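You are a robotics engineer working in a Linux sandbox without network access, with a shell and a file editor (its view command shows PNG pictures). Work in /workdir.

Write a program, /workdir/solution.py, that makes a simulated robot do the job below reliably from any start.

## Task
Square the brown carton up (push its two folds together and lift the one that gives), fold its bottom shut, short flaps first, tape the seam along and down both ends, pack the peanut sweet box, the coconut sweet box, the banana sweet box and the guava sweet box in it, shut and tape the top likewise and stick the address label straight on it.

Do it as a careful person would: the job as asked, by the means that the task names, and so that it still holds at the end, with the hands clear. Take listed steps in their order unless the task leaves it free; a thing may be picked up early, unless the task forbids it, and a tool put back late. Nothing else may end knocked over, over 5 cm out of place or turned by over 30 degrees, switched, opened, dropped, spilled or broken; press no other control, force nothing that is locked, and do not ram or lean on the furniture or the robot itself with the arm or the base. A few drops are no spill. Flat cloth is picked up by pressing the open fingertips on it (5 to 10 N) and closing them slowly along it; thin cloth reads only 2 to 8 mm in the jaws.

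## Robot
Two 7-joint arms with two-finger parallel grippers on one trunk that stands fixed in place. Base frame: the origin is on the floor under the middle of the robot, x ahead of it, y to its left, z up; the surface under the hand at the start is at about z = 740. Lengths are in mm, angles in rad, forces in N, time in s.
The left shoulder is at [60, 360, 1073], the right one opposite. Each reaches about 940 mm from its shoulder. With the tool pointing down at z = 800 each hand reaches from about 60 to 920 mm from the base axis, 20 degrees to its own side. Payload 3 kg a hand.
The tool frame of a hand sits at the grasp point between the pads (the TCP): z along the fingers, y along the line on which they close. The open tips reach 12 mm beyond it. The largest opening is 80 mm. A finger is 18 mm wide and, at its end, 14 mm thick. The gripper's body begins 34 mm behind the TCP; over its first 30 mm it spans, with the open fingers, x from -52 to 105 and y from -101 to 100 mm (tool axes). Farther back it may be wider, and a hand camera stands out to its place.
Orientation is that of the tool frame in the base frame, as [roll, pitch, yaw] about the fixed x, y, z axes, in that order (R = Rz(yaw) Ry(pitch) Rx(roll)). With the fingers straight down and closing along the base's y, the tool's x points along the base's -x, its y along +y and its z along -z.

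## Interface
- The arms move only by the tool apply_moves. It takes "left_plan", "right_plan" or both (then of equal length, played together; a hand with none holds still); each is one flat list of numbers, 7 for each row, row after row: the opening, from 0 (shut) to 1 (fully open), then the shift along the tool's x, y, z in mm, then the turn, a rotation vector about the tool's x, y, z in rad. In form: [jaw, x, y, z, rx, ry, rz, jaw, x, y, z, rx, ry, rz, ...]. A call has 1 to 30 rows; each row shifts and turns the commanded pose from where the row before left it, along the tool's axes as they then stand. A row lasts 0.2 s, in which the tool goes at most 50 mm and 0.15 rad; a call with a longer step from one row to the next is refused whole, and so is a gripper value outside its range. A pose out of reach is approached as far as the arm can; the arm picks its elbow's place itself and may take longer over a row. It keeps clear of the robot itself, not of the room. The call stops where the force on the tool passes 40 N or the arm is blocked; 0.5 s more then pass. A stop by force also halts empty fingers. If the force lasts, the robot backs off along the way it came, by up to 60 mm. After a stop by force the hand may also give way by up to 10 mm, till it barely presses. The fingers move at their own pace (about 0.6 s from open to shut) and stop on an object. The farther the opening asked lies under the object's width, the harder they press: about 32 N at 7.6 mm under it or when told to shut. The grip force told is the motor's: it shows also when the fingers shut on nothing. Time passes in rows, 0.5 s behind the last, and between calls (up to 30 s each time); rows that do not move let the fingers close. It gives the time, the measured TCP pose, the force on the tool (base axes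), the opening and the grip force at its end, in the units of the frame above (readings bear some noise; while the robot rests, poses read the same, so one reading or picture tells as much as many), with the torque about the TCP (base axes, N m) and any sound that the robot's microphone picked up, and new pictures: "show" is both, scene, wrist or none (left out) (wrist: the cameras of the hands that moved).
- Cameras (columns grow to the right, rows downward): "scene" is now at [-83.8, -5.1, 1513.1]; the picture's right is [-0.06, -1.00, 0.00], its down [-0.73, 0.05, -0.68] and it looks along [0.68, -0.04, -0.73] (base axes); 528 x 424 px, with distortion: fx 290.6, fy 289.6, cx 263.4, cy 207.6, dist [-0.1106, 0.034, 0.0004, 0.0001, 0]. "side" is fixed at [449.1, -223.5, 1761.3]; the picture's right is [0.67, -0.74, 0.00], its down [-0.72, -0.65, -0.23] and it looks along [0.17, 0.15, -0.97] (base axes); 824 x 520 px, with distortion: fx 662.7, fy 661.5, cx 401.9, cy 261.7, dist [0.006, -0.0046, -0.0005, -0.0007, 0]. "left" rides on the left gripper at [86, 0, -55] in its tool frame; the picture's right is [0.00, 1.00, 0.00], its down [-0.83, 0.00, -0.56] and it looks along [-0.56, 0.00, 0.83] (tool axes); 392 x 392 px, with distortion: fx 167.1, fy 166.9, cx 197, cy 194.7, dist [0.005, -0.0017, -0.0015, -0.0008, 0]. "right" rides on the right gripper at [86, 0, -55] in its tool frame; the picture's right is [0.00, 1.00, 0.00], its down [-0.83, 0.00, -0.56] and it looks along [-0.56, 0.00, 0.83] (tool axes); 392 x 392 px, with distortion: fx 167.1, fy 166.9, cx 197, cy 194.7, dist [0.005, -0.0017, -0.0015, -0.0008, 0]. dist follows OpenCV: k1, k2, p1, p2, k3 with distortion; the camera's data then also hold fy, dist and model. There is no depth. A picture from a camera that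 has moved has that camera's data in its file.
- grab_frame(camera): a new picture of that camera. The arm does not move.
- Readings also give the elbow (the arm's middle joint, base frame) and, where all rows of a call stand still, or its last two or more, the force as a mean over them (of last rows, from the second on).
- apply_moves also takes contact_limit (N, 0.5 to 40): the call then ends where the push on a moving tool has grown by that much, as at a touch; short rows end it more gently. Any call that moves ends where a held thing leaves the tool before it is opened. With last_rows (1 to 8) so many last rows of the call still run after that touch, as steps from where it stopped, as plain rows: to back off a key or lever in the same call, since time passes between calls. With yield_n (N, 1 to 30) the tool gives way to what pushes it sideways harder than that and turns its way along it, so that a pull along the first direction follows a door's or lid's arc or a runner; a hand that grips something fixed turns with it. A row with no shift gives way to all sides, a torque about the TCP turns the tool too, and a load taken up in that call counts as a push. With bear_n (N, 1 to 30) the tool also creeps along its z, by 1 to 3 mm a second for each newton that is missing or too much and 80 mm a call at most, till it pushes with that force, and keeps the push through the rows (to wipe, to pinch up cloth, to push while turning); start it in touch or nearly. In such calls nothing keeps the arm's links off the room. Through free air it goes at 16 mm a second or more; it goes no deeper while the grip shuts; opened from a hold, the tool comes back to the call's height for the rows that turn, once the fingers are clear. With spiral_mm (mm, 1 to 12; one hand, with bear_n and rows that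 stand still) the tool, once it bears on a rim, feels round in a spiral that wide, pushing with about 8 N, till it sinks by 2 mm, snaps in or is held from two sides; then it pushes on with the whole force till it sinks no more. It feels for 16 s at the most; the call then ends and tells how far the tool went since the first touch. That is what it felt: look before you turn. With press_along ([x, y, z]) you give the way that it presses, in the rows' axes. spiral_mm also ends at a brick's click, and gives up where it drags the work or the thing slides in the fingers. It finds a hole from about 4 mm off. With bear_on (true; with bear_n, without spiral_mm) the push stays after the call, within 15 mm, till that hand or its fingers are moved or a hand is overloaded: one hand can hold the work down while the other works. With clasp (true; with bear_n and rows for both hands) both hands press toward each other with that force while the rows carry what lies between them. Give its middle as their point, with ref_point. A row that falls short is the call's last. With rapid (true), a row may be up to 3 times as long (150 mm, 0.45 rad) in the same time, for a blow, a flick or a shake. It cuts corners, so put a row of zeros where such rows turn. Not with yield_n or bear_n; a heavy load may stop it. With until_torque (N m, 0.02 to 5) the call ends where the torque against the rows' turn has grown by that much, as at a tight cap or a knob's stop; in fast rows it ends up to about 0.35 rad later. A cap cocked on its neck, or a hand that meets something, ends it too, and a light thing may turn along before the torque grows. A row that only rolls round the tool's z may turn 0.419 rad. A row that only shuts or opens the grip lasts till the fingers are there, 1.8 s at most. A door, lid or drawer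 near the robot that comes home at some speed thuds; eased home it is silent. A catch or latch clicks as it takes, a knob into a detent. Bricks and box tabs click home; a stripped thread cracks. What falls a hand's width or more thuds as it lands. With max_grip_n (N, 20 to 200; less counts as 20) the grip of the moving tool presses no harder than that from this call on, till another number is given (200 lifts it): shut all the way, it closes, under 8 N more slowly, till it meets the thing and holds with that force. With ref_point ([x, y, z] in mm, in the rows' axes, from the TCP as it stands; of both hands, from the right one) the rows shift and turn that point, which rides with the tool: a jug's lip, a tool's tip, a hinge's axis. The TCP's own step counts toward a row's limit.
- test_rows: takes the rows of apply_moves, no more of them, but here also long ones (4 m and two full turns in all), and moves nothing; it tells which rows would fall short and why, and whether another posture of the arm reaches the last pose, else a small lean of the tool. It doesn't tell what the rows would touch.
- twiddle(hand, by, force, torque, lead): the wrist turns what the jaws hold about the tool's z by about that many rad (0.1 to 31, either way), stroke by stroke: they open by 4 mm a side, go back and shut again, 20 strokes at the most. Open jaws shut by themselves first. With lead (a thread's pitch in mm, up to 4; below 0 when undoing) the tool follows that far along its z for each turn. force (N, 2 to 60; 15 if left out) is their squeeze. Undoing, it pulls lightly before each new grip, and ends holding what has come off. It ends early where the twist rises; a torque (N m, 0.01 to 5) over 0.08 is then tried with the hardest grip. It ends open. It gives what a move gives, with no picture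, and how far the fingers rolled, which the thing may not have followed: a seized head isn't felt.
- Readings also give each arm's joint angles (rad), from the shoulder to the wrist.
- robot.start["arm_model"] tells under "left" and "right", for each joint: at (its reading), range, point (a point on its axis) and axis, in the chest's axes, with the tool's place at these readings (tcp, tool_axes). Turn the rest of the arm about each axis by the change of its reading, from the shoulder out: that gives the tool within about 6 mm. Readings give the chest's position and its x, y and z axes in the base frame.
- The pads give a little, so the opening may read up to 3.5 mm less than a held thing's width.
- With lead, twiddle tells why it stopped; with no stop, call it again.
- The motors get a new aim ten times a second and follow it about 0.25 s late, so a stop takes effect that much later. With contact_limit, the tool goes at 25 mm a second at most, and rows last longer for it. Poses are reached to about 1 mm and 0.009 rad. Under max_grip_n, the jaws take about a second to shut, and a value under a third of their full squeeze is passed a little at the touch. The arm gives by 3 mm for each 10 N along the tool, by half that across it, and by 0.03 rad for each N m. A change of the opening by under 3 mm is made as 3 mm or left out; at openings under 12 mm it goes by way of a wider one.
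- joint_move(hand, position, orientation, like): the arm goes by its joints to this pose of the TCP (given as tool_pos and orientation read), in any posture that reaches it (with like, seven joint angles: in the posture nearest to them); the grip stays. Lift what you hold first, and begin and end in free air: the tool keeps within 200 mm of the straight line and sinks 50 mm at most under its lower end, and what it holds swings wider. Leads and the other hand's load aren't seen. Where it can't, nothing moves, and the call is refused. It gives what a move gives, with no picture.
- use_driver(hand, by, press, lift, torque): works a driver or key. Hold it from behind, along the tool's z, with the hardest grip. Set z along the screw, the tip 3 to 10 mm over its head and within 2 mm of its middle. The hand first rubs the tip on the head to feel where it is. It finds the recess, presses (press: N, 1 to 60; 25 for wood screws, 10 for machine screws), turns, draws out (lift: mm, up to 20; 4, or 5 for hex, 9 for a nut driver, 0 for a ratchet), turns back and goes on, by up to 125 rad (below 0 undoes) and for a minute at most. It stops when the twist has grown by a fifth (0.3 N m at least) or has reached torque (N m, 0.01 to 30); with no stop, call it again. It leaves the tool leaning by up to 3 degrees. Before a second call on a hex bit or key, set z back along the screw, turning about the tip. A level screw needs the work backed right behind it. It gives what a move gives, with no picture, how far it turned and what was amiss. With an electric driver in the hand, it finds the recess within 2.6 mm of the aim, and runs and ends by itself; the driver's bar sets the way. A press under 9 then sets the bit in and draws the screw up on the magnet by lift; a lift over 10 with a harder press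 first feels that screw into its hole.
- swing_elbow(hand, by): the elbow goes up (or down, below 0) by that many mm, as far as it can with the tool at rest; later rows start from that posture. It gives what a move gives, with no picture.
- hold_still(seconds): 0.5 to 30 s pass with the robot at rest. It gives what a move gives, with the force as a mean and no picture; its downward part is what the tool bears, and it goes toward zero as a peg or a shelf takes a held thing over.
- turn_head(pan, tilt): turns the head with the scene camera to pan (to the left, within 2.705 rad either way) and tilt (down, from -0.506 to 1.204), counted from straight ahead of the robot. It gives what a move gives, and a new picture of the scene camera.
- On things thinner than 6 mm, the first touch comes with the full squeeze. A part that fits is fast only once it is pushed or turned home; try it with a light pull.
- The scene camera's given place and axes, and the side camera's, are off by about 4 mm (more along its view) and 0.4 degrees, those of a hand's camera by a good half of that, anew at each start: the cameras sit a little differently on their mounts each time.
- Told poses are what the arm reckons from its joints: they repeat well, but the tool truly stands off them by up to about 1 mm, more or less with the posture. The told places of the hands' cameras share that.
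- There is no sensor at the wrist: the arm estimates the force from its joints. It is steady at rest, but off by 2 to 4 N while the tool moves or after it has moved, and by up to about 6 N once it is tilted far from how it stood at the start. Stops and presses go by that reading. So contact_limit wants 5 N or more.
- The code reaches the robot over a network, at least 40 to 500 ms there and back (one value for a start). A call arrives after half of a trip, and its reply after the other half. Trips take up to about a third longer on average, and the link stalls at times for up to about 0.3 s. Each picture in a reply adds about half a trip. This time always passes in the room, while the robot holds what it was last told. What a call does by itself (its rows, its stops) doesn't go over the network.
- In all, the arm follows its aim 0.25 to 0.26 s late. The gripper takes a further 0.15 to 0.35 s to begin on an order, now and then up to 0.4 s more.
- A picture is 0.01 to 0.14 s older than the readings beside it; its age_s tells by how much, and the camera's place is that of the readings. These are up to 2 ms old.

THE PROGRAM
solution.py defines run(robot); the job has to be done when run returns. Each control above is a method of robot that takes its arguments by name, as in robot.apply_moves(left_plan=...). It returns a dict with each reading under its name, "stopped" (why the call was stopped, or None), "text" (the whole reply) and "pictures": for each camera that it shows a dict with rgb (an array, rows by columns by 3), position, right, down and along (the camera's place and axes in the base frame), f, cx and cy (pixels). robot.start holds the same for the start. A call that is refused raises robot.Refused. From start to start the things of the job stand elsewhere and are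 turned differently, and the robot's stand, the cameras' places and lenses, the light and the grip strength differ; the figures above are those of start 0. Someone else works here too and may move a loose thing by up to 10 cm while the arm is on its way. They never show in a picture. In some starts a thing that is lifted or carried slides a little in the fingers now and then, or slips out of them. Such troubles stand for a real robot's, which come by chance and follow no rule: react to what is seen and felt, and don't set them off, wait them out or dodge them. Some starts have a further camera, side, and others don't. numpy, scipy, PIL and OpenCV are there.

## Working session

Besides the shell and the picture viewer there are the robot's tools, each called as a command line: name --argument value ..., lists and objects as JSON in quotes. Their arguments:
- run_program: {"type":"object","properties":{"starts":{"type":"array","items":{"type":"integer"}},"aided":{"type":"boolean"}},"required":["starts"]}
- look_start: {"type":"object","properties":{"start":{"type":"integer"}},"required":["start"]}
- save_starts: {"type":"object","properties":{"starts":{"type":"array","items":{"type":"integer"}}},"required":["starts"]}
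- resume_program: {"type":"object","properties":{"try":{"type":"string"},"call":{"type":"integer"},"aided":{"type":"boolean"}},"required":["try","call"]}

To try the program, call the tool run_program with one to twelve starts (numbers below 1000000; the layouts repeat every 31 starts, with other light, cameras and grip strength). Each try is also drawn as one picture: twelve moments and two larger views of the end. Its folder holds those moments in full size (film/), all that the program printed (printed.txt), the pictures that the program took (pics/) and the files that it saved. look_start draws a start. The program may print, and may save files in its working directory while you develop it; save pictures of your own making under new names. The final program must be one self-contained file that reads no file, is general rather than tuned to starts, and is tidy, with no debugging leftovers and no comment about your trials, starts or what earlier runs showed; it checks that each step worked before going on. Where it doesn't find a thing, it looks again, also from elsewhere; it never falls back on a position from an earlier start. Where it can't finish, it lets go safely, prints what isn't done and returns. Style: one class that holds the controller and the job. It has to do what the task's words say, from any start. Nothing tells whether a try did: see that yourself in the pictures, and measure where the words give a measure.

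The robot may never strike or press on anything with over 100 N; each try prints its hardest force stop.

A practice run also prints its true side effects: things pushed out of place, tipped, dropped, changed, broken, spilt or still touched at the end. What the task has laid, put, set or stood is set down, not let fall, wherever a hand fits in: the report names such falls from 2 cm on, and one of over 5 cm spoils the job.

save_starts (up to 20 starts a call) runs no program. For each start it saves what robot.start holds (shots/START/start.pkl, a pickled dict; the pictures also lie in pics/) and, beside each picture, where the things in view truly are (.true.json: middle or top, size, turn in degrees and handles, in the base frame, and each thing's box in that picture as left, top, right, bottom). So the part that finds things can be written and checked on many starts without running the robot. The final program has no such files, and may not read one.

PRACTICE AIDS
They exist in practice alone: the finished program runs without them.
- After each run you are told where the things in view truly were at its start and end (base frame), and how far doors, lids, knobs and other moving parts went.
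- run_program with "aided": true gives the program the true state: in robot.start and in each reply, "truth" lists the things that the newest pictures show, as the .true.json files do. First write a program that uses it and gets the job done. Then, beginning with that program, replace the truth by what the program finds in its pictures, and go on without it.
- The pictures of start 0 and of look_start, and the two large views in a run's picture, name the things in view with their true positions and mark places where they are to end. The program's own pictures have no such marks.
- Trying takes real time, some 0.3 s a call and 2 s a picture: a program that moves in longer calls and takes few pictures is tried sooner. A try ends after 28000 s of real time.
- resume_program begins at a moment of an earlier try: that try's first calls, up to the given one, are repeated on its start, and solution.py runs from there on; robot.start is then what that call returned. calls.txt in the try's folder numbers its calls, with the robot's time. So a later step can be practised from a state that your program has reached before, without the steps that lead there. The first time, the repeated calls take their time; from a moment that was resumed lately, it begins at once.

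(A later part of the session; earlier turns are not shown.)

```bash
cd /workdir; cat src/c_motion.py src/d_look.py
```

```text
class CartonPacker:
    """The controller and the job."""

    def __init__(self, robot):
        self.robot = robot
        self.reading, self.heard = {}, []
        self.take(robot.start)
        self.target = {hand: self.measured(hand) for hand in HANDS}
        self.jaw = {hand: 1.0 for hand in HANDS}
        self.hand_points = np.vstack([lattice(*part) for part in HAND_PARTS])
        self.put_down = {}  # for a hand that holds something, the function that sets it down safely

        self.greys, self.mounts = {}, {hand: [] for hand in HANDS}
        self.edge = self.left_edge = self.back = 500.0
        self.places, self.things = {}, {}  # the frames of what has been found, and the boxes to keep clear of
        self.spot = self.flat_spot = self.tube_spot = self.reserved = self.needed = None

        self.centre, self.along = None, X
        self.flaps = None  # the angles of the upper flaps while the carton stands: left, right, near, far
        self.quarters = [0, 1]
        self.loose = list(SWEETS)
        self.gun_home = self.in_gun = None
        self.bite = 0

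    # ---------------------------------------------------------------- moving

    def take(self, reply):
        self.reading.update(reply)
        if reply.get('heard'):
            self.heard += [sound.strip() for sound in str(reply['heard']).split(',')]
        return reply

    def measured(self, hand):
        turn = Rotation.from_euler('xyz', self.reading[hand + '_orientation'])
        return pose(self.reading[hand + '_tool_pos'], turn.as_matrix())

    def force(self, hand):
        return np.array(self.reading[hand + '_contact_force'])

    def gap(self, hand):
        return self.reading[hand + '_finger_gap']

    def clearance(self, frame, jaw, spare=(), things=None):
        """The least distance from a hand in this pose to the things on the table, and the nearest thing."""
        body = place(frame, self.hand_points)
        points = np.vstack([body, place(frame, finger_points(jaw))])
        distances = [(box_distance(points, *box), name) for name, box in (things or self.things).items() if name not in spare]
        return min(distances + [(body[:, 2].min() - TABLE, 'table')])

    def interpolate(self, ways, step, turn, low_step=10):
        """Cuts ways of poses or (pose, opening) pairs, played together, into rows of (pose, opening).

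        The rows are short wherever a hand is low enough to meet something.
        """
        now = {hand: (self.target[hand], self.jaw[hand]) for hand in ways}
        rows = {hand: [] for hand in ways}
        for index in range(max(map(len, ways.values()))):
            legs = {}
            for hand, way in ways.items():
                entry = way[min(index, len(way) - 1)]
                goal, jaw = entry if isinstance(entry, tuple) else (entry, now[hand][1])
                start = now[hand][0]
                goal = start if goal is None else goal
                legs[hand] = (start, goal[:3, 3] - start[:3, 3], turn_between(start, goal), jaw)
                now[hand] = (goal, jaw)
            length = max(np.linalg.norm(leg[1]) for leg in legs.values())
            angle = max(np.degrees(np.linalg.norm(leg[2])) for leg in legs.values())
            part, height = 0.0, min(leg[0][2, 3] for leg in legs.values())
            while part < 1 - 1e-9:
                short = min(step, np.interp(height - TABLE, [95, 140], [low_step, step]))
                part += (1 - part) / np.ceil((1 - part) * max(length / short, angle / turn, 1) - 1e-6)
                for hand, (start, travel, rotation, jaw) in legs.items():
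                    turned = start[:3, :3] @ cv2.Rodrigues(rotation * part)[0]
                    rows[hand].append((pose(start[:3, 3] + travel * part, turned), jaw))
                height = min(sequence[-1][0][2, 3] for sequence in rows.values())
        return rows

    def plans(self, rows):
        plans = {}
        for hand, sequence in rows.items():
            before, numbers = self.target[hand], []
            for frame, jaw in sequence:
                travel = before[:3, :3].T @ (frame[:3, 3] - before[:3, 3])
                numbers += [jaw, *travel, *turn_between(before, frame)]
                before = frame
            plans[hand + '_plan'] = [float(number) for number in numbers]
        return plans

    @staticmethod
    def ways(left, right):
        given = {'left': left, 'right': right}
        return {hand: way if isinstance(way, list) else [way] for hand, way in given.items() if way is not None}

    def falls_short(self, plans):
        text = self.robot.test_rows(**plans)['text']
        return text if 'fall short' in text else None

    def reachable(self, left=None, right=None):
        rows = self.interpolate(self.ways(left, right), 2000, 100, 2000)
        return not self.falls_short(self.plans({hand: every[::-((len(every) + 29) // 30)][::-1] for hand, every in rows.items()}))

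    def move(self, left=None, right=None, step=45.0, turn=8.0, spare=(), **options):
        """Takes the hands along their ways. Only the things named in spare may be touched."""
        rows = self.interpolate(self.ways(left, right), step, turn)
        for hand, sequence in rows.items():
            least = min(1, self.clearance(self.target[hand], self.jaw[hand], spare)[0] - 1)
            distance, name = min(self.clearance(*row, spare) for row in sequence)
            if distance < least:
                raise Trouble(f'the {hand} hand would meet the {name}')
        for index in range(0, len(next(iter(rows.values()))), 30):
            batch = {hand: sequence[index:index + 30] for hand, sequence in rows.items()}
            plans = self.plans(batch)
            short = self.falls_short(plans)
            if short:
                raise Trouble('out of reach: ' + short)
            stopped = self.take(self.robot.apply_moves(**plans, **options))['stopped']
            for hand, sequence in batch.items():
                self.target[hand], self.jaw[hand] = sequence[-1]
            if stopped:
                self.target.update({hand: self.measured(hand) for hand in batch})
                if 'left the tool' in stopped:
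                    self.put_down.clear()
                raise Trouble(stopped)

    def way_to(self, hand, goal, jaw=None, height=1020.0):
        """A way up, across and down to goal on which the wrist stays within its range."""
        start = self.target[hand]
        ends = [shift(frame, max(0, height - frame[2, 3]) * UP) for frame in (start, goal)]
        ends = [shift(end, max(0, 15 - slack(hand, end)) * unit((shoulder(hand) - end[:3, 3]) * (1, 1, 0))) for end in ends]
        yaws = [wrist_yaw(hand, yaw_of(frame)) for frame in (start, goal)]
        parts = np.linspace(0, 1, int(abs(yaws[1] - yaws[0]) // 100) + 2)[1:-1]
        between = [pose((1 - p) * ends[0][:3, 3] + p * ends[1][:3, 3], tool(np.interp(p, [0, 1], yaws))) for p in parts]
        return [ends[0], *between, (ends[1], self.jaw[hand] if jaw is None else jaw), goal]

    def nudge(self, hand, by, **options):
        self.move(**{hand: shift(self.target[hand], by)}, **options)

    def bear(self, hand, way, **options):
        """Takes a hand that bears on something along a way, and carries on after a jolt that has passed."""
        for _ in range(3):
            try:
                return self.move(**{hand: way}, **options)
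            except Trouble as trouble:
                if 'force on the tool' not in str(trouble) or np.linalg.norm(self.force(hand)) > 25:
                    raise
                way = way[np.argmin([sum(offset(frame, self.target[hand])) for frame in way]):]
        return self.move(**{hand: way}, **options)

    def grip(self, hand, jaw, **options):
        self.move(**{hand: [(None, jaw)] * 3}, **options)
        return self.gap(hand)

    def press(self, hand, force, reach, spare=()):
        """Lowers a hand in small steps, by reach at most, until it pushes with about force; gives its height at the touch."""
        rest, lowest = self.force(hand)[2], self.target[hand][2, 3] - reach
        load = 0
        while load < force - 2:
            if self.target[hand][2, 3] < lowest:
                raise Trouble(f'the {hand} hand finds nothing to press on')
            self.bear(hand, [shift(self.target[hand], -np.clip(GIVE * (force - load), 1, 3) * UP)], step=2, spare=spare)
            load = self.force(hand)[2] - rest
        return self.target[hand][2, 3] + GIVE * load

    def wait(self, seconds):
        self.take(self.robot.hold_still(seconds=seconds))

    def picture(self, camera):
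        return self.take(self.robot.grab_frame(camera=camera))['pictures'][camera]

    def park(self, *hands):
        """Raises the hands, takes them to their own sides and sets the arms in their usual posture."""
        self.move(**{hand: self.way_to(hand, pose((430, 400 * SIDE[hand] - 60, 1060), tool())) for hand in hands})
        for hand in hands:
            usual = vec(0.15 * SIDE[hand] - 0.15, -0.5, 0, 2.6, 0, 1.05, 0.15 * SIDE[hand] - 0.15)
            if np.abs(self.reading[hand + '_joint angles'] - usual).max() > 0.35:
                self.take(self.robot.joint_move(hand=hand, position=self.target[hand][:3, 3].tolist(),
                                                orientation=[np.pi, 0.0, np.pi], like=usual.tolist()))


    def retreat(self):
        """Sets down what is held, frees the hands and takes them out of the way, the empty ones first."""
        for hand in sorted(HANDS, key=lambda hand: hand in self.put_down):
            actions = [partial(self.grip, hand, min(1, self.gap(hand) / 80 + 0.2), spare=self.things),
                       lambda: self.nudge(hand, -40 * self.target[hand][:3, 2], step=15, spare=self.things),
                       lambda: self.nudge(hand, max(0, 1000 - self.target[hand][2, 3]) * UP, step=25, spare=self.things)]
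            for action in [self.put_down.pop(hand), *actions] if hand in self.put_down else actions:
                with suppress(Trouble, self.robot.Refused):
                    action()
        for hand in HANDS:
            with suppress(Trouble, self.robot.Refused):
                self.park(hand)

    # ---------------------------------------------------------------- seeing

    def view(self, camera):
        """A new picture, freed of distortion, with its colours taken relative to the table's."""
        picture = self.picture(camera)
        lens = vec((picture['f'], 0, picture['cx'] - 0.5), (0, picture['fy'], picture['cy'] - 0.5), (0, 0, 1))
        axes, position = vec(picture['right'], picture['down'], picture['along']), vec(*picture['position'])
        if camera in HANDS:
            position += self.measured(camera)[:3, :3] @ self.mount(camera)
        view = SimpleNamespace(matrix=lens @ np.column_stack([axes, -axes @ position]), position=position, focal=picture['f'])
        image = cv2.undistort(np.float32(picture['rgb']) + 4, lens, vec(*picture.get('dist', [0] * 5)))
        view.seen = cv2.erode(np.uint8(image.min(2) > 3.9), np.ones((3, 3), np.uint8))
        self.hide_arms(view)
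        logs = np.log(np.maximum(image, 4))
        logs = logs - self.table_colour(camera, view, logs)
        red, blue = logs[..., 0] - logs[..., 1], logs[..., 2] - logs[..., 1]
        view.hue, view.strength = np.degrees(np.arctan2(blue, red)), np.hypot(red, blue)
        view.light = logs.max(2)
        return view

    def calibrate(self, hand, view):
        """Learns from the black pads of the open fingers how the hand's camera sits on its mount."""
        frame, view = self.measured(hand), SimpleNamespace(**vars(view))
        pads = [corners((17, 8.5, 19), (1.5, side * (self.gap(hand) / 2 + 3.8), -0.7)) for side in (-1, 1)]
        view.seen = np.ones_like(view.seen)
        view.seen[int(project(view, place(frame, (9, 0, -9)))[0][1]):] = 0
        offset, match = fit([view], ['black'], lambda *by: [place(frame, pad - by) for pad in pads], [(0, 0, 0)], (2, 2, 2), 15)
        if match > 0.2 and np.abs(offset).max() < 11:
            self.mounts[hand].append(self.mount(hand) + offset)

    def mount(self, hand):
        return np.median(self.mounts[hand] or [(0, 0, 0)], 0)

    def hide_arms(self, view):
        for hand in HANDS:
            frame, elbow = self.measured(hand), vec(*self.reading[hand + '_elbow'])
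            body = place(frame, self.hand_points)
            arm = np.vstack([np.linspace(place(frame, (0, 0, -230)), elbow, 14), np.linspace(elbow, shoulder(hand), 8)])
            groups = ((body[np.linalg.norm(body - view.position, axis=1) > 50], 9), (arm, 80),
                      (place(frame, finger_points(self.gap(hand) / 80)), 7))
            for points, radius in groups:
                for pixel, depth in zip(*project(view, points)):
                    if depth > 2 * radius:
                        cv2.circle(view.seen, np.int32(pixel).tolist(), int(view.focal * radius / depth + 1), 0, -1)

    def table_colour(self, camera, view, logs):
        """The logarithm of the table's colour in this picture."""
        xs, ys = np.arange(self.edge + 20, self.edge + 450, 8), np.arange(-700, 300, 8.0)
        samples = np.stack([from_above(view, image, xs, ys, TABLE).ravel() for image in (*logs.transpose(2, 0, 1), 1)], 1)
        samples = samples[samples[:, 3] > 0.999, :3]
        table = self.greys.get(camera, np.log([100.0, 103.0, 108.0]))
        for reach in (0.2, 0.12, 0.08):
            tint = samples - table
            near = np.ptp(tint, axis=1) < reach
            if near.sum() > 100:
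                table = np.median(samples[near], 0)
        self.greys[camera] = table
        return np.float32(table)

    def find_surroundings(self, view):
        """Finds the table's front and left edges and the foot of the poster."""
        def step(profile):
            return np.argmax(np.convolve(profile, [1] * 10 + [-1] * 10, 'valid')) + 10

        table = colour(view, 'table')
        xs, ys = np.arange(160, 680, 4.0), np.arange(-300, 300, 8.0)
        self.edge = xs[step(from_above(view, table, xs, ys, TABLE - 25).mean(1))]
        xs, ys = self.edge + np.arange(40, 400, 8.0), np.arange(720, 200, -4.0)
        self.left_edge = ys[step(from_above(view, table, xs, ys, TABLE).mean(0))]
        xs, ys = self.edge + np.arange(400, 640, 4.0), np.arange(-500, -120, 8.0)
        pale = np.percentile(from_above(view, np.maximum(view.light, 0) * (view.strength < 0.2), xs, ys, TABLE), 80, axis=1)
        self.back = xs[np.argmax(pale > pale.max() / 2)]
        self.things['poster'] = (pose((self.back - 20, -220, TABLE), spin(Y, 24)) @ pose((40, 0, 150)), (80, 800, 310))

    def brightest(self, views, name, z, size, near):
        """The place on the table, or within 140 mm of the point near, with the most of a thing's colour."""
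        xs, ys = np.arange(self.edge, self.back - (70 if name == 'label' else 0), 5.0), np.arange(-850, 560, 5.0)

        def share(view, shade):
            return cv2.GaussianBlur(from_above(view, colour(view, shade), xs, ys, z), None, size / 15)

        if name == 'label':
            heat = np.max([np.minimum(share(view, 'white'), share(view, 'dark')) for view in views], 0)
        else:
            heat = np.max([share(view, name) for view in views], 0)
        if near is not None:
            heat *= np.hypot(xs[:, None] - near[0], ys - near[1]) < 140
        row, column = np.unravel_index(heat.argmax(), heat.shape)
        return vec(xs[row], ys[column])

    @staticmethod
    def looks(name):
        """A lying thing's colours, its shape as a function of its place and heading, and the height of its frame."""
        if name in SWEETS:
            z = TABLE + SWEETS[name][2] / 2
            return [name, BANDS[name]], box_shape(SWEETS[name], z), z
        return {'label': (['white'], box_shape((*LABEL, 0), TABLE + FEEDER[2]), TABLE + FEEDER[2]),
                'gun': (['gun'], gun_shape, GUN_HEIGHT), 'flat': (['card'], box_shape(FLAT, TABLE + 5), TABLE)}[name]

    def recognise(self, name, views, near=None):
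        """Looks for a thing that lies on the table; notes its place and tells whether it was there."""
        colours, shape, z = self.looks(name)
        shade, rise, size, yaws = {'label': (name, 0, 100, (-30, 0, 30)), 'gun': (name, 15, 120, range(0, 360, 15)),
                                   'flat': ('card', 0, 300, range(0, 180, 15))}.get(name, (name, 10, 70, range(0, 180, 30)))
        spot = self.brightest(views, shade, z + rise, size, near)
        middles = [(35, 12, 0), (-45, -15, 0), (-85, -17, 0)] if name == 'gun' else [(0, 0, 0)]
        starts = [(*(spot - (spin(UP, yaw) @ middle)[:2]), yaw) for yaw in yaws for middle in middles]
        (x, y, yaw), match = fit(views, colours, shape, starts, (8, 8, 8))
        if match < 0.45 or (name == 'label' and x > self.back - 50) or max(in_sight(view, shape(x, y, yaw)) for view in views) < 0.7:
            return False
        frame = level(x, y, wrap(yaw, 180) if name == 'label' else yaw, z)
        if name == 'flat':
            frame = max((frame, level(x, y, yaw + 180)), key=lambda turned: self.slot_depth(views, turned))
        self.note_place(name, frame)
        return True

    def note_place(self, name, frame):
        self.places[name] = frame
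        self.things.update(parts_of(name, frame))

    def forget(self, name):
        """Takes a thing that is being worked on off the list of those to keep clear of."""
        for part in names_of(name):
            self.things.pop(part, None)

    @staticmethod
    def slot_depth(views, flat):
        """How dark the flat carton is where the slots beside its upper short panel should be."""
        slots = vec(*[[(x, side * y, 11) for side in (-1, 1) for y in range(60, 120, 4)] for x in range(-40, -19, 2)])
        pixels = [np.float32(project(view, place(flat, slots))[0]) for view in views]
        return -sum(cv2.remap(view.light, at, None, cv2.INTER_LINEAR).mean(1).min() for view, at in zip(views, pixels))

    def look_at(self, hand, point, distance=340):
        """A view of point from above."""
        yaw = np.clip(heading(point - shoulder(hand)), -45, 45)
        poses = [look_pose(point, yaw, lean, distance) for lean in (12, 20, 28, 36, 44)]
        goal = max(poses, key=lambda frame: min(slack(hand, frame), 25))
        self.move(**{hand: self.way_to(hand, shift(goal, max(0, 1020 - goal[2, 3]) * UP), 1.0)})
        view = self.view(hand)
        self.calibrate(hand, view)
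        return view

    def overviews(self):
        """Yields views of the whole table: first from the head, then from the hands."""
        self.move(**{hand: self.way_to(hand, pose((380, 560 * SIDE[hand], 1100), tool())) for hand in HANDS})
        for pan, tilt in ((-0.15, 0.8), (0.2, 0.9), (-0.5, 0.9)):
            self.take(self.robot.turn_head(pan=pan, tilt=tilt))
            yield self.view('scene')
        for hand, y in (('left', 300), ('left', 0), ('right', -550), ('right', -250)):
            for ahead in (100, 300):
                view = self.look_at(hand, vec(self.edge + ahead, y, TABLE), 420)
                self.park(hand)
                yield view

    def search(self, names):
        missing = list(names)
        for view in self.overviews():
            missing = [name for name in missing if not self.recognise(name, [view])]
            if not missing:
                return
        raise Trouble('not found: ' + ', '.join(missing))

    def find(self, name):
        """Looks closely at a thing on the table, and at the boxes around it, and gives its frame."""
        hand = 'right' if name in ('flat', 'gun') else 'left'
        for _ in range(4):
            before = self.places[name][:3, 3]
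            view = self.look_at(hand, before, 400 if name == 'flat' else 340)
            for other in self.loose:
                if other != name and in_sight(view, [place(self.places[other], corners(SWEETS[other]))]) == 1:
                    self.recognise(other, [view], self.places[other][:3, 3])
            if not self.recognise(name, [view], before):
                self.search([name])
            elif np.linalg.norm(self.places[name][:3, 3] - before) < 60:
                return self.places[name]
        raise Trouble(f'the {name} cannot be seen clearly')

    def confirm(self, name, *hands, play=10):
        """Makes sure, with the hands that hover over a thing, that it still lies where it was last seen."""
        colours, shape, _ = self.looks(name)
        before = vec(*self.places[name][:2, 3], heading(self.places[name][:3, 0]))
        now, match = fit([self.view(hand) for hand in hands], colours, shape, [before], (5, 5, 3))
        if match < 0.3 or np.abs(now - before).max() > play:
            raise Trouble(f'the {name} has been moved')

    def survey(self):
        """Finds everything, first from afar and then from close by, and plans where to work."""
        self.find_surroundings(next(self.overviews()))
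        self.find_surroundings(self.view('scene'))
        self.search(['flat', 'gun', 'label', *SWEETS])
        self.gun_home = self.find('gun')
        self.find('flat')
        self.park('right')
        for name in (*SWEETS, 'label'):
            self.find(name)
        self.choose_spots()

    def carton_views(self, hands):
        """Views of the carton from its sides, with the other things blanked out."""
        middle = vec(*self.centre[:2], 840)
        for hand in hands:
            if abs(self.reading[hand + '_joint angles'][2]) > 0.25:
                self.park(hand)
        self.move(**{hand: self.way_to(hand, look_pose(middle, -70 * SIDE[hand], 46, 430), height=1050) for hand in hands})
        views = [self.view(hand) for hand in hands]
        for view in views:
            for name in {'roll', 'gun', 'peanut'} & set(self.things):
                frame, size = self.things[name]
                pixels, depths = project(view, place(frame, corners(size)))
                if depths.min() > 100:
                    cv2.fillConvexPoly(view.seen, cv2.convexHull(np.int32(pixels)), 0)
        return views

    def fit_carton(self, hands, *guesses):
        """Fits each guess (shape, heading, angles) around the carton's last place; gives the best one's number, heading and angles."""
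        for _ in range(3):
            views, (x, y) = self.carton_views(hands), self.centre[:2]
            fits = [fit(views, ['card'], shape, [(x + a, y + b, yaw, *angles) for a, b in product((0, -70, 70), repeat=2)],
                        (6, 6, 3, *[10] * len(angles))) for shape, yaw, angles in guesses]
            best = int(np.argmax([match for _, match in fits]))
            found, match = fits[best]
            self.centre = vec(*found[:2], self.centre[2])
            if match > 0.6 and np.hypot(*(found[:2] - (x, y))) < 60:
                return best, found[2], found[3:]
        raise Trouble('the carton does not stand as it should')

    def find_carton(self, *hands):
        """Finds the standing carton and gives the angles of its upper flaps."""
        _, yaw, angles = self.fit_carton(hands or HANDS, (carton_shape(self.centre[2]), heading(self.along), self.flaps))
        self.along = spin(UP, yaw) @ X
        return np.minimum(angles, 90)

    def carton_parts(self):
        return parts_of('carton', level(*self.centre[:2], heading(self.along)))

    def check_carton(self, flaps):
        """Makes sure that the carton has kept its place and that its upper flaps stand at about these angles."""
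        before, self.flaps = self.centre, flaps
        angles = self.find_carton()
        if np.linalg.norm(self.centre - before) > 25:
            raise Trouble('the carton has slid away')
        if (np.abs(angles - flaps) > 60).any():
            raise Trouble('the flaps do not stand as they should')
```

```bash
cd /workdir; cat src/d_square.py
```

```text
    # ---------------------------------------------------------------- squaring the carton up

    def room(self, points, spare=(*SWEETS, 'flat')):
        """How far the points stay from the things on the table, but for those named in spare."""
        return min(box_distance(points, *box) for name, box in self.things.items() if name not in spare)

    def room_for(self, name, frame):
        """How far a thing at this place stays from the others and from the table's edges."""
        return min(frame[0, 3] - self.edge - 10, self.left_edge - frame[1, 3] - 15, self.room(place(frame, outline_of(name)), names_of(name)))

    def in_the_way(self, points):
        return [name for name in self.loose if box_distance(points, self.places[name], SWEETS[name]) < 8]

    def choose_spots(self):
        """Settles where the carton stands and where it is squared up: in reach, and with few boxes in the way."""
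        def merit(points, spare_reach, cleared=()):
            return min(self.room(points), spare_reach, 20) - 4 * len(set(self.in_the_way(points)) - set(cleared))

        def low(frame):
            points = place(frame, self.hand_points)
            return points[points[:, 2] < TABLE + FEEDER[2] + 20]

        def standing(x, y):
            palms = [low(self.palm(hand, level(x, y, 0), quarter, angle, away, 8 * (angle > 0))) for hand in HANDS
                     for quarter in (0, 1) for angle in (0, 30, 60, 90) for away in (-5, 14)]
            points = np.vstack([footprint(level(x, y, 0), 240, 190), footprint(level(x, y, 0), 190, 250), *palms])
            return merit(points, 815 - np.hypot(x - 5, y - 360)) - abs(x - np.clip(self.edge + 110, 560, 620)) / 20, (x, y), points

        def lying(x, y):
            flat = level(x, y, -90)
            _, left, right, opened = self.squaring_poses(flat)
            pairs = [(left(-118, 1), right(270, 4)), *map(opened, (35, 42, 50, 58, 65, 95))]
            poses = [entry for pair in pairs for entry in zip(HANDS, pair)] + [('left', shift(pairs[-1][0], 25 * Y))]
            tube = vec(x, y + HALF_WIDTH - CARRY)
            stops = [tube, np.maximum(tube, (575, -260)), self.spot]
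            points = np.vstack([footprint(shift(flat, -10 * Y), 440, 260), *[low(frame) for _, frame in poses],
                                *[footprint(level(*at, 0), 260, 240) for a, b in zip(stops, stops[1:]) for at in np.linspace(a, b, 3)]])
            effort = np.linalg.norm(flat[:2, 3] - self.places['flat'][:2, 3]) / 50 + 6 * (x < 560)
            return merit(points, min(slack(*entry) for entry in poses), self.in_the_way(standing_points)) - effort, flat, stops[1], points

        least = max(505, self.edge + 85)
        _, self.spot, standing_points = max((standing(x, y) for x in least + np.arange(0, 61, 15) for y in range(-270, -59, 15)), key=first)
        xs = np.arange(max(440, self.edge + 85), max(600, self.edge + 161), 25)
        _, self.flat_spot, self.tube_spot, points = max((lying(x, y) for x in xs for y in range(-380, -119, 20)), key=first)
        self.reserved = np.vstack([points, standing_points])

    def sliding_way(self, start, goal, room):
        """A short way of frames along which a thing slides from start to goal; room tells how freely it passes a way."""
        yaw, turn = heading(start[:3, 0]), wrap(heading(goal[:3, 0]) - heading(start[:3, 0]))
        ends = vec((*start[:2, 3], yaw), (*goal[:2, 3], yaw + turn))

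        def frames(stops):
            return [level(*numbers, start[2, 3]) for a, b in zip(stops, stops[1:])
                    for numbers in np.linspace(a, b, int(np.abs((b - a) / (20, 20, 6)).max()) + 2)[1:]]

        middle = ends.mean(0)
        vias = [(x, y) for x in middle[0] + np.arange(-120, 121, 40) for y in middle[1] + np.arange(-120, 121, 40) if x > self.edge + 50]
        stops = [[ends[0], vec(*via, yaw + a * turn), vec(*via, yaw + b * turn), ends[1]]
                 for via in vias for a, b in ((0, 1), (0, 0), (1, 1), (0.5, 0.5))]
        return [start, *max(map(frames, [ends, *stops]), key=lambda way: min(room(way), 15) - len(way) / 5)]

    def drag(self, hand, name, way, touch, jaw, force):
        """Presses the fingertips on a thing, in the pose touch, and slides it along the table by the frames of way."""
        self.move(**{hand: self.way_to(hand, shift(touch, 60 * UP), jaw)})
        self.move(**{hand: shift(touch, 7 * UP)}, step=8, spare=names_of(name), contact_limit=TOUCH)
        if name in self.things:
            self.confirm(name, hand, play=10 if name in SWEETS else 30)
        self.press(hand, force, 18, names_of(name))
        touch = np.linalg.inv(way[0]) @ self.target[hand]
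        self.bear(hand, [frame @ touch for frame in way[1:]], step=8, turn=4, spare=names_of(name))
        self.nudge(hand, 80 * UP, spare=names_of(name))
        if name in self.things:
            self.note_place(name, way[-1])

    def drag_carton(self, name, way, height):
        """Drags the flat carton or the lying tube. It lags behind the fingers, so they turn a little farther."""
        turn = wrap(heading(way[-1][:3, 0]) - heading(way[0][:3, 0]))
        touch = pose(way[0][:3, 3] + (height + 12) * UP, tool(-turn / 2 - abs(turn) / 4))
        self.drag('right', name, [*way, way[-1] @ pose((0, 0, 0), spin(UP, 0.08 * turn + np.clip(0.6 * turn, -4, 4)))], touch, 1.0, 12)

    def pull_clear(self, hand, name, top, grasp_room):
        """Presses on the point top of a thing that is hemmed in or far off and slides it to where grasp_room is enough."""
        def ease(frame):
            return min(self.clearance(frame, 0.2, names_of(name))[0] - 4, slack(hand, frame))

        thing, outward = self.places[name], heading(top - shoulder(hand))
        touch = max((touching(tool(outward + turn, pitch), top - back * spin(UP, outward) @ X, UP, 16)
                     for back in (0, 14) for pitch in (0, 10) for turn in (0, -30, 30, -60, 60, -90, 90)), key=lambda frame: min(ease(frame), 10))
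        room, free = self.room_for(name, thing) - 1, ease(touch) - 1
        for margin, distance, direction in product((10, 6), range(20, 200, 15), range(0, 360, 12)):
            stages = np.linspace(0, distance * spin(UP, direction) @ X, distance // 12 + 1)
            if (all(self.room_for(name, shift(thing, by)) > min(room, margin - 4) and ease(shift(touch, by)) > min(free, margin - 6)
                    for by in stages[::-1]) and grasp_room(shift(thing, stages[-1])) > margin):
                return self.drag(hand, name, [shift(thing, by) for by in stages], touch, 0.2, 7 if name in SWEETS else 12)
        raise Trouble(f'there is no room to take the {name}')

    def lay_flat(self):
        """Slides the flat carton to where it is squared, with its bottom flaps toward the robot."""
        outline = lattice(vec(-184, -127, 5), vec(184, 127, 5.1), 30)
        outline = outline[(np.abs(outline[:, :2]) == (184, 127)).any(1) & (outline[:, 2] == 5)]
        for _ in range(8):
            flat = self.find('flat')
            way = self.sliding_way(flat, self.flat_spot, lambda frames: self.room(sweep(frames, outline)))
            swept = np.vstack([self.reserved, *[footprint(frame, 370, 260) for frame in way[2::2]]])
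            self.needed = np.vstack([swept, footprint(flat, 370, 260)])
            awkward = [name for name in SWEETS if name in self.in_the_way(swept) or self.later_room(name, self.places[name]) < 5]
            if awkward:
                self.clear_boxes(awkward)
            elif np.less(offset(flat, self.flat_spot), (12, 4)).all():
                self.forget('flat')
                return flat
            else:
                self.drag_carton('flat', way, 10)
        raise Trouble('the flat carton does not slide')

    def squaring_poses(self, flat, sag=0.0):
        """Functions that give the hands' poses for squaring up the flat carton, in the frame of its lower long wall.

        The left fingertips, which hang lower than aimed by sag, skim the table.
        """
        frame, yaw, wall = shift(flat, -HALF_WIDTH * flat[:3, 0]), heading(flat[:3, 0]), 2 * HALF_WIDTH

        def left(x, z, pitch=0.0):
            orientation = tool(yaw, pitch)
            return pose(place(frame, (x, 0, z + sag + 18 * sin(pitch))) - orientation @ (-9, 0, 12), orientation)

        def right(x, z, tilt=15, finger=HOOK):
            orientation = spin(frame[:3, 0], -tilt) @ tool(yaw + 135)
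            return pose(place(frame, (x, 20 if finger is HOOK else -36, z)) - orientation @ finger, orientation)

        def opened(angle):
            """Both hands with the short walls at angle; the left one keeps its body off the rising wall."""
            squeeze, carry = np.interp(angle, [10, 25, 40], [14, 1, 0]), np.interp(angle, [25, 65], [0, CARRY])
            pitch = np.interp(angle, [35, 65], [0, 22])
            body = place(np.linalg.inv(frame) @ left(-HALF_LENGTH, 1, pitch), self.hand_points)
            body = body[body[:, 2] < wall]
            depth = ((body[:, 0] + HALF_LENGTH) * sin(angle) - (body[:, 2] - BOARD) * cos(angle) + BOARD).max() / sin(angle)
            return (left(-HALF_LENGTH - max(0, depth) * (angle > 45) + squeeze + carry, np.interp(angle, [15, 25, 45], [2, 4, 6]), pitch),
                    right(HALF_LENGTH + wall * cos(angle) + BOARD * sin(angle) - squeeze + carry, max(4, wall * sin(angle) - 5)))

        return frame, left, right, opened

    def square_up(self):
        """Pushes the folds together, lifts the right one, and bends the open tube past square so that it stays."""
        flat = self.lay_flat()
        frame, left, right, _ = self.squaring_poses(flat)
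        self.move(left=self.way_to('left', left(-115, 30), 0.75), right=self.way_to('right', right(267, 30), 1.0))
        self.move(left=left(-115, 6), right=right(267, 6), step=5, contact_limit=TOUCH)
        self.confirm('flat', *HANDS)
        _, left, right, opened = self.squaring_poses(flat, self.press('left', 8, 12) - left(-115, 0)[2, 3])

        def both(angles, step):
            lefts, rights = zip(*map(opened, angles))
            self.move(left=list(lefts), right=list(rights), step=step)

        def squeeze():
            return (self.force('right') - self.force('left')) @ frame[:3, 0] / 2

        self.move(left=[left(-115, 2), left(-91, 2)], right=[right(267, 4), right(241, 4)], step=3)
        if squeeze() < 16:
            raise Trouble('the folds are not between the fingers')
        self.move(right=[opened(5)[1], opened(10)[1]], step=2)
        both((15, 20, 25), 4)
        both((30, 35, 40), 8)
        if squeeze() > 14:
            raise Trouble('the carton does not open')
        both(range(45, 96, 5), 8)
        self.bend_tube(frame, right)

    def bend_tube(self, frame, right):
        """Takes the open tube over with one fingertip on its top, leans it far past square and lets it come back."""
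        x, wall = place(np.linalg.inv(frame) @ self.target['right'], THUMB)[0], 2 * HALF_WIDTH

        def top(angle, lead, depth):
            return right(x + wall * (cos(angle) - cos(92)) - lead, 2 * BOARD + wall * sin(angle) - depth, -4, THUMB)

        self.move(right=right(x, 151.5, 8, THUMB), step=3, turn=3)
        self.move(left=[shift(self.target['left'], -out * frame[:3, 0] + up * UP) for out, up in ((15, 0), (60, 60), (160, 200))])
        self.move(right=right(x, 152, -4, THUMB), turn=4)
        self.move(right=[top(a, np.interp(a, [90, 105], [0, 4]), np.interp(a, [100, 134], [5, 1])) for a in np.linspace(92, 134, 8)], step=16)
        self.wait(20)
        self.move(right=[top(angle, 0, 0) for angle in np.linspace(134, 88, 8)] + [top(88, 0, -40)], step=16)
        self.centre, self.along = place(frame, (CARRY, 0, HALF_WIDTH + BOARD)), frame[:3, 0]
        _, yaw, (angle,) = self.fit_carton(HANDS, (tube_shape, heading(self.along), [85]))
        self.along = spin(UP, yaw) @ X
        if abs(angle - 90) > 20:
            raise Trouble('the carton does not stay square')

    @staticmethod
    def pinch(frame, hinge, inward):
        """The pose in which the right hand pinches a long flap; hinge and the way toward it are given in frame."""
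        return frame @ pose(hinge - 66 * inward, aim(cos(25) * inward + sin(25) * X, cos(25) * X - sin(25) * inward))

    def upright_pinch(self, x, y, yaw, rise=0):
        """The pose in which the right hand holds the standing tube, whose heading is counted from 180."""
        return self.pinch(level(x, y, 180 + yaw, TABLE + LONG_HINGE + FLAP + rise), vec(10, HALF_WIDTH + BOARD / 2, LONG_HINGE), -UP)

    def take_flap(self, way):
        self.move(right=way[:-2])
        self.move(right=way[-2:], step=20)
        if not 2.5 < self.grip('right', 0, max_grip_n=200) < 6:
            raise Trouble('the flap is not between the fingers')

    def carry_tube(self, yaw):
        """Turns the hanging tube from this heading and stands it on its spot."""
        start, goal = vec(*self.centre[:2], yaw), vec(*self.spot, 0)
        self.move(right=[self.upright_pinch(*numbers, 20) for numbers in np.linspace(start, goal, 4)[1:]], step=20, turn=5)
        self.centre[:2], self.along = self.spot, X
        self.move(right=self.upright_pinch(*goal, 5), step=4)
        self.grip('right', 0.5)
        self.move(right=self.target['right'] @ pose((0, 0, -70)))

    def tip_up(self, yaw, angle):
        """Takes the lying tube by its upper bottom flap and stands it up, or slides it to where the hand can do so."""
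        tube = level(*self.centre[:2], yaw, TABLE + HALF_WIDTH + BOARD)
        grasp = self.pinch(tube, vec(HALF_WIDTH * cos(angle), -LONG_HINGE, HALF_WIDTH * sin(angle) + 1.5), cos(22) * Y - sin(22) * UP)
        ready = shift(grasp, -28 * tube[:3, 1])
        approach = [*self.way_to('right', shift(ready, 45 * UP), 1.0), ready, grasp]
        tipping = [shift(turn_about(grasp, tube[:3, 3], -tube[:3, 0], turn), np.interp(turn, [0, 15, 45], [0, 45, 75]) * UP)
                   for turn in (5, 10, 15, 30, 45, 60, 70)]
        if self.reachable(right=approach + tipping):
            self.take_flap(approach)
            self.move(right=tipping, step=15, turn=4)
            self.carry_tube(yaw + 180)
        else:
            way = self.sliding_way(tube, level(*self.tube_spot, -90, tube[2, 3]), lambda frames: 15)
            self.drag_carton('tube', way, BOARD - HALF_WIDTH + 2 * HALF_WIDTH * sin(angle))
            self.centre[:2], self.along, self.tube_spot = self.tube_spot, -Y, self.tube_spot + 15

    def stand_up(self):
        """Stands the tube on its top flaps at its spot, its length pointing ahead."""
        height = TABLE + LONG_HINGE + FLAP
        for _ in range(6):
            yaw = heading(self.along)
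            standing, yaw, angles = self.fit_carton(HANDS, (tube_shape, wrap(yaw + 90, 180) - 90, [85]), (carton_shape(height), yaw, []))
            self.along = spin(UP, yaw) @ X
            if standing and np.linalg.norm(self.centre[:2] - self.spot) < 18 and abs(wrap(yaw, 180)) < 4:
                self.centre[2], self.along, self.flaps = height, spin(UP, wrap(yaw, 180)) @ X, [0] * 4
                return
            self.park(*HANDS)
            if standing:
                yaw = wrap(yaw - 45, 180) + 45
                grasp = self.upright_pinch(*self.centre[:2], yaw)
                self.take_flap([*self.way_to('right', grasp @ pose((0, 0, -70)), 0.7, 1080), grasp @ pose((0, 0, -40)), grasp])
                self.nudge('right', 20 * UP, step=5)
                self.carry_tube(yaw)
            else:
                self.tip_up(yaw, angles[0])
        raise Trouble('the carton does not stand on its spot')
```

```bash
cd /workdir; cat src/e_flaps.py src/f_late.py
```

```text
    # ---------------------------------------------------------------- the flaps

    def spread_flaps(self):
        """Bends both long flaps outward so that the hands can dip between them."""
        across = np.cross(UP, self.along)

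        def push(hand, angle):
            outward = SIDE[hand] * across
            point, _ = on_flap(self.centre + HALF_WIDTH * outward + LONG_HINGE * UP, outward, angle, 56)
            orientation = aim(-cos(25) * UP - sin(25) * outward, outward)
            return pose(point - orientation @ vec(9, 0, 12), orientation)

        self.move(**{h: [(shift(push(h, -20), 70 * UP), 0.6), push(h, -20)] for h in HANDS})
        self.move(**{h: [push(h, angle) for angle in range(-10, 81, 10)] for h in HANDS}, step=6)
        self.wait(3)
        self.move(**{h: [push(h, 60), push(h, 40), shift(push(h, 30), 120 * UP)] for h in HANDS}, step=20)
        self.check_carton([-42, -42, 0, 0])

    def fold_short_flaps(self):
        """Bends both short flaps in, past level. The hands pass beside each other if the arms would meet."""
        outward, across = {'left': -self.along, 'right': self.along}, np.cross(UP, self.along)

        def push(hand, angle, back=0, apart=0):
            hinge = self.centre + (HALF_LENGTH + BOARD / 2) * outward[hand] + SHORT_HINGE * UP
            point, normal = on_flap(hinge, -outward[hand], angle, np.interp(angle, [0, 55, 85], [62, 55, 42]))
            point += np.interp(angle, [30, 75], [0, apart]) * SIDE[hand] * across
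            lean = 30 if hand == 'left' else np.interp(angle, [0, 20, 80], [2, 8, 15])
            return touching(tool(heading(-outward[hand]), lean), point + back * normal, normal)

        def folding(apart):
            return {h: [push(h, angle, 0, apart) for angle in range(0, 106, 15)] for h in HANDS}

        aside = -130 * across + 50 * UP
        self.move(right=pose(self.centre + (60, -200, 250), tool(90)))
        self.move(**{h: [(shift(push(h, 0, 20), 90 * UP if h == 'left' else aside), 0.0), push(h, 0, 20)] for h in HANDS})
        self.move(**{h: push(h, 0, 6) for h in HANDS}, step=15)
        apart = next((apart for apart in (0, 8, 16) if self.reachable(**folding(apart))), 24)
        self.move(**folding(apart), step=6)
        self.wait(12)
        self.move(**{h: [push(h, 80, 0, apart), push(h, 60, 0, apart), push(h, 45, 10, apart), shift(push(h, 45, 10, apart), 70 * UP)]
                     for h in HANDS}, step=20)
        self.move(left=shift(self.target['left'], 200 * Y), right=pose(self.centre + (30, -200, 250), tool(90)))
        self.check_carton([*self.flaps[:2], 63, 63])

    def fold_long_flaps(self):
        """The right hand keeps the short flaps down until the left long flap lies over them."""
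        across = np.cross(UP, self.along)

        def push(hand, angle, back=0):
            outward = SIDE[hand] * across
            hinge = self.centre + (HALF_WIDTH + BOARD / 2) * outward + LONG_HINGE * UP
            point, normal = on_flap(hinge, -outward, angle, np.interp(angle, [0, 25, 50, 80], [66, 64, 58, 50]))
            return touching(tool(heading(-outward), 35), point + back * normal, normal, 48)

        def fold(hand, back):
            ready = shift(push(hand, -60), back * SIDE[hand] * across)
            self.move(**{hand: [(shift(ready, 90 * UP), 0.6), ready]})
            self.move(**{hand: [push(hand, angle) for angle in range(-60, 51, 10)]}, step=6)

        holder = pose(self.centre - 44 * across + (SHORT_HINGE - 2) * UP, tool(heading(across)))
        self.move(right=[(shift(holder, 150 * UP), 1.0), shift(holder, 70 * UP)])
        self.move(right=holder, step=8)
        fold('left', 22)
        self.move(right=shift(holder, 140 * UP))
        fold('right', 42)
        self.move(**{h: [push(h, angle) for angle in (60, 70, 80, 92)] for h in HANDS}, step=5)
        self.wait(8)
        self.move(**{h: [push(h, 70), push(h, 50), push(h, 35), shift(push(h, 35), 80 * UP)] for h in HANDS}, step=15)
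        self.check_carton([53, 53, 90, 90])

    def hold_seam(self):
        """The left hand presses both long flaps shut near the robot's end of the seam."""
        hold = touching(tool(heading(self.along), 10), self.centre - 65 * self.along + LID * UP, UP, 80)
        self.move(left=[(shift(hold, 130 * UP), 1.0), shift(hold, 70 * UP)])
        rest = self.force('left')[2]
        self.move(left=shift(hold, 8 * UP), step=8)
        self.grip('left', 0.3)
        self.move(left=shift(hold, -7 * UP), step=3)
        if self.force('left')[2] - rest < 4:
            raise Trouble('the flaps are not under the fingers')

    # ---------------------------------------------------------------- the tape gun

    def grip_gun(self, in_gun):
        grasp = self.places['gun'] @ in_gun
        self.move(right=self.way_to('right', shift(grasp, 45 * UP), 0.6))
        self.confirm('gun', 'right')
        self.move(right=grasp, step=10, spare=PARTS['gun'], contact_limit=TOUCH)
        self.confirm('gun', 'right', play=15)
        self.forget('gun')
        if not 19 < self.grip('right', 0, max_grip_n=200) < 26:
            raise Trouble('the handle of the tape gun is not between the fingers')

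    def release_gun(self, gun):
        self.grip('right', 0.6)
        self.nudge('right', 60 * UP)
        self.note_place('gun', gun)

    def slide_gun(self, goal):
        """Slides the lying gun toward goal by its handle; where no hand fits there, first pulls it clear by its roll."""
        gun, grips = self.places['gun'], [pose((x, *GUN_GRIP[1:]), tool(yaw, pitch))
                                          for x in (GUN_GRIP[0], -110) for yaw, pitch in ((0, 15), (0, 0), (180, 0))]

        def room(frames, grip):
            return self.room(sweep(frames, np.vstack([outline_of('gun', 40), place(grip, self.hand_points[::4])])), PARTS['gun'])

        def grasp_room(frame, grip):
            return min(room([frame, shift(frame, 80 * UP), shift(frame, 160 * UP)], grip), slack('right', frame @ grip) + 30)

        for grip in grips:
            if grasp_room(gun, grip) > 5:
                way = self.sliding_way(gun, goal, partial(room, grip=grip))
                if room(way, grip) > 3 and self.reachable(right=self.way_to('right', gun @ grip) + [frame @ grip for frame in way[1:]]):
                    self.grip_gun(grip)
                    self.move(right=[frame @ grip for frame in way[1:]], step=10, turn=4)
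                    return self.release_gun(goal)
        best = max(grasp_room(gun, grip) for grip in grips)
        self.pull_clear('right', 'gun', place(gun, HUB), lambda frame: max(grasp_room(frame, grip) for grip in grips) - max(best, 0) - 20)

    def bring_gun(self, goal, play):
        """Sees to it that the gun lies at goal, within this distance and angle, wherever it has come to lie."""
        self.things['carton'] = (level(*self.centre[:2], heading(self.along)), (225, 165, 2 * (self.centre[2] + LID + 60 - TABLE)))
        try:
            for attempt in range(6):
                if np.less(offset(self.find('gun'), goal), play).all():
                    return self.find_carton() if attempt else None
                self.slide_gun(goal)
            raise Trouble('the tape gun does not slide')
        finally:
            self.forget('carton')

    def fetch_gun(self):
        """Makes sure that the gun lies about at its place, and near enough to be taken."""
        self.in_gun = pose(GUN_GRIP, tool(0, np.interp(self.centre[0], [535, 565], [-20, -10])))
        self.bring_gun(self.gun_home, (120, 40))
        gun = self.places['gun']
        missing = 25 - slack('right', gun @ self.in_gun)
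        if missing > 0:
            self.bring_gun(shift(gun, (1.2 * missing + 12) * unit((shoulder('right') - gun[:3, 3]) * (1, 1, 0))), (8, 10))
        self.park('right')

    def return_gun(self, play):
        self.bring_gun(self.gun_home, play)
        self.park('right')

    def gun_way(self):
        """Stands the gun up beside the carton. Its nose stays on the table, or it would droop in the fingers."""
        upright = gun_frame(vec(max(600, self.edge + 50), min(self.centre[1] - 230, -470), 0), -UP, -X)
        rim = ROLLER + vec(*[(ROLLER_RADIUS * cos(a), ROLLER_RADIUS * sin(a), z) for a in range(0, 360, 15) for z in (-29, 27)])
        gun, way = self.places['gun'], []
        for part in np.linspace(0, 1, 10):
            orientation = gun[:3, :3] @ cv2.Rodrigues(part * turn_between(gun, upright))[0]
            roller = (1 - part) * place(gun, ROLLER) + part * place(upright, ROLLER)
            frame = pose(roller - orientation @ ROLLER, orientation)
            rise = TABLE + np.interp(part, [0, 0.1, 0.7, 1], [0, 0.5, 1.5, 8]) - place(frame, rim)[:, 2].min()
            way.append(shift(frame, rise * UP) @ self.in_gun)
        return way

    def take_gun(self):
        """Stands the gun up, sets its roller on the table to learn how far it stands out of the fingers, and lifts it."""
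        self.grip_gun(self.in_gun)
        way = self.gun_way()
        self.put_down['right'] = self.put_gun_down
        self.move(right=way[1:], step=20, turn=4)
        self.in_gun = shift(self.in_gun, (way[-1][2, 3] - 8 - self.press('right', 7, 24)) * X)
        self.nudge('right', (self.centre[2] - TABLE + 88) * UP)
        if self.gun_has_slid():
            raise Trouble('the tape gun has slid in the fingers')

    def gun_has_slid(self):
        """Looks at the handle between the fingers; if it has slid or turned there, notes how it is held now."""
        view, hand, handle = self.view('right'), self.measured('right'), lattice(*corners(*HANDLE)[[0, -1]], 6)

        def held(out, droop, twist):
            return pose(self.in_gun[:3, 3] + out * UP, spin(Y, droop) @ spin(UP, twist) @ self.in_gun[:3, :3])

        def shape(*change):
            points = place(hand @ np.linalg.inv(held(*change)), handle)
            depths = project(view, points)[1]
            return [points[depths > min(16, np.median(depths))]]

        change, match = fit([view], ['handle'], shape, [(0, 0, 0), (12, 8, 0)], (3, 3, 3))
        slid = match > 0.5 and 6 < np.abs(change).max() < 40
        if slid:
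            self.in_gun = held(*change)
        return slid

    def put_gun_down(self):
        self.gun_has_slid()
        way = self.gun_way()[::-1]
        over = shift(way[0], (self.centre[2] - TABLE + 80) * UP)
        self.nudge('right', max(0, self.centre[2] + LID + 30 - self.roller()[2]) * UP, step=20)
        self.move(right=[over, shift(way[0], 25 * UP)])
        self.move(right=way, step=20, turn=4)
        self.put_down.pop('right', None)
        self.release_gun(self.places['gun'])
        self.park('right')

    def roller(self):
        return place(self.target['right'] @ np.linalg.inv(self.in_gun), ROLLER)

    def run_tape(self):
        """Rolls the tape up the far end, along the seam toward the robot and down the near end; tells whether it was heard to run on all three.

        The roller is aimed a few mm inside the card, and less so at the two edges, where it would jam. At the near end
        the gun is tilted as far as the arm allows, so that the push does not twist it in the fingers.
        """
        across, end, wall = np.cross(UP, self.along), HALF_LENGTH + BOARD, HALF_LENGTH + BOARD + 3 - self.bite

        def at(along, up, tilt):
            roller = self.centre + along * self.along + (LID + up) * UP
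            return gun_frame(roller, -sin(tilt) * self.along - cos(tilt) * UP, sin(tilt) * UP - cos(tilt) * self.along) @ self.in_gun

        def roll(*stages, step=5):
            before = self.heard.count('rip')
            self.move(right=[at(*stage) for stage in stages], step=step)
            return self.heard.count('rip') - before

        roll((end + 35, 50, -8), (end + 25, -47, -8), step=30)
        self.heard.clear()
        far = roll((end + 14, -47, -8), (wall, -44, -8), step=3) + roll((wall, 3, -8))
        roll((end + 2, 10, -8), (end - 2, 12, -8), step=3)
        top = roll((end - 12, 9.5, -8), (end - 22, 7.5, -8), (45, 7.5 - self.bite / 2, -8))
        side = touching(tool(heading(-across), 30), self.centre + 58 * across + LID * UP, UP, 80)
        lifted = shift(self.target['left'], 40 * UP)
        self.move(left=[lifted, shift(lifted, 120 * across), (shift(side, 40 * across + 40 * UP), 1.0), shift(side, 8 * UP)])
        self.move(left=shift(side, -9 * UP), step=3)
        top += roll((-30, 7 - self.bite / 2, -18), (-end, 6, -45))
        away = [at(-end - 24, 10, -42), at(-end + 15, 70, -25)]

        def possible(tilt):
            tail = place(at(-end - 24, -40, tilt) @ np.linalg.inv(self.in_gun), corners(*HANDLE)[:4])
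            return (box_distance(tail, pose(shoulder('right')), SHOULDER) > 12
                    and self.reachable(right=[at(-end - 16, 0, tilt), at(-end - 24, -40, tilt), *away]))

        tilt = next(filter(possible, (-66, -62, -58, -54)), -50)
        roll((-end - 12, 6, -50), (-end - 16, -1, tilt), (-end - 14, -9, tilt), step=3)
        whole = 'snap' not in self.heard
        near = roll((-wall - 2, -16, tilt), step=3) + roll((-wall - 2, -40, tilt))
        roll((-end - 22, -40, tilt))
        self.move(right=away, left=[shift(side, 40 * UP), shift(side, 150 * across + 100 * UP)], step=25)
        return whole and far > 0 and top > 6 and near > 0

    def tape(self):
        """Tapes the seam. Once the strip lies, a mishap with the gun is left to the next step."""
        self.fetch_gun()
        self.hold_seam()
        self.take_gun()
        laid, slid = self.run_tape(), self.gun_has_slid()
        self.flaps = [90] * 4
        try:
            self.park('left')
            self.put_gun_down()
        except Trouble:
            self.retreat()
        if slid:
            raise Trouble('the tape gun has slid in the fingers')
        if not laid:
            self.bite = min(self.bite + 2, 3)
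            raise Trouble('the tape does not come off the gun')
        self.check_carton([90] * 4)

    # ---------------------------------------------------------------- turning over

    @staticmethod
    def palm(hand, base, quarter, angle, away, clear):
        """The pose in which a hand clasps the carton over base by its long wall, at angle into its first or second quarter turn.

        The fingertips only hold on card while they are nearly square to it.
        """
        start, lean, along, up = ((180, -10, -77, 40), (270, 15, -67, 56))[quarter]
        inward = -SIDE[hand] * Y
        outline = vec(*[(x, 0, z) for x in (-HALF_LENGTH - BOARD, HALF_LENGTH + BOARD) for z in (-LID, LONG_HINGE + FLAP)])
        orientation = spin(Y, start + angle) @ aim(cos(lean) * inward - sin(lean) * UP, UP)
        middle = (clear - (outline @ spin(Y, start + angle).T)[:, 2].min()) * UP
        point = middle + spin(Y, angle) @ (along, 0, up) - inward * (HALF_WIDTH + BOARD + away)
        return base @ pose(point - orientation @ vec(9 * np.sign(lean), 0, 12), orientation)

    def tip_over(self, quarter):
        """Clasps the carton, tips it away from the robot by a quarter turn and sets it straight on its spot."""
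        start, goal, press = vec(*self.centre[:2], heading(self.along)), vec(*self.spot, 0), (-5, -8)[quarter]

        def at(hand, angle, away, clear):
            return self.palm(hand, level(*start + (goal - start) * angle / 90), quarter, angle, away, clear)

        def both(*stages, **options):
            self.move(**{hand: [at(hand, *stage) for stage in stages] for hand in HANDS}, **options)

        self.move(**{hand: (at(hand, 0, 30, 70), 0.44) for hand in HANDS})
        both((0, 14, 20), (0, 10, 0))
        both((0, press, 0), step=3)
        if (self.force('left') - self.force('right'))[1] / 2 < 6:
            raise Trouble('the carton is not between the hands')
        both(*[(angle, press, 10) for angle in range(0, 91, 10)], step=15, turn=5)
        self.centre[:2], self.along, self.flaps = self.spot, X, None
        self.quarters.remove(quarter)
        room = min(self.clearance(at(hand, 90, away, 0), 0.44)[0] for hand in HANDS for away in (press, 12))
        rest = np.clip(8 - room, 0, 10)
        both((90, press, rest), (90, 4, rest), step=3)
        both((90, 12, rest), (90, 14, 25), (90, 30, 70))

    def turn_over(self):
        while self.quarters:
            self.tip_over(self.quarters[0])
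        self.park(*HANDS)
        self.centre[2] = TABLE + LID
        self.check_carton([0] * 4)
```

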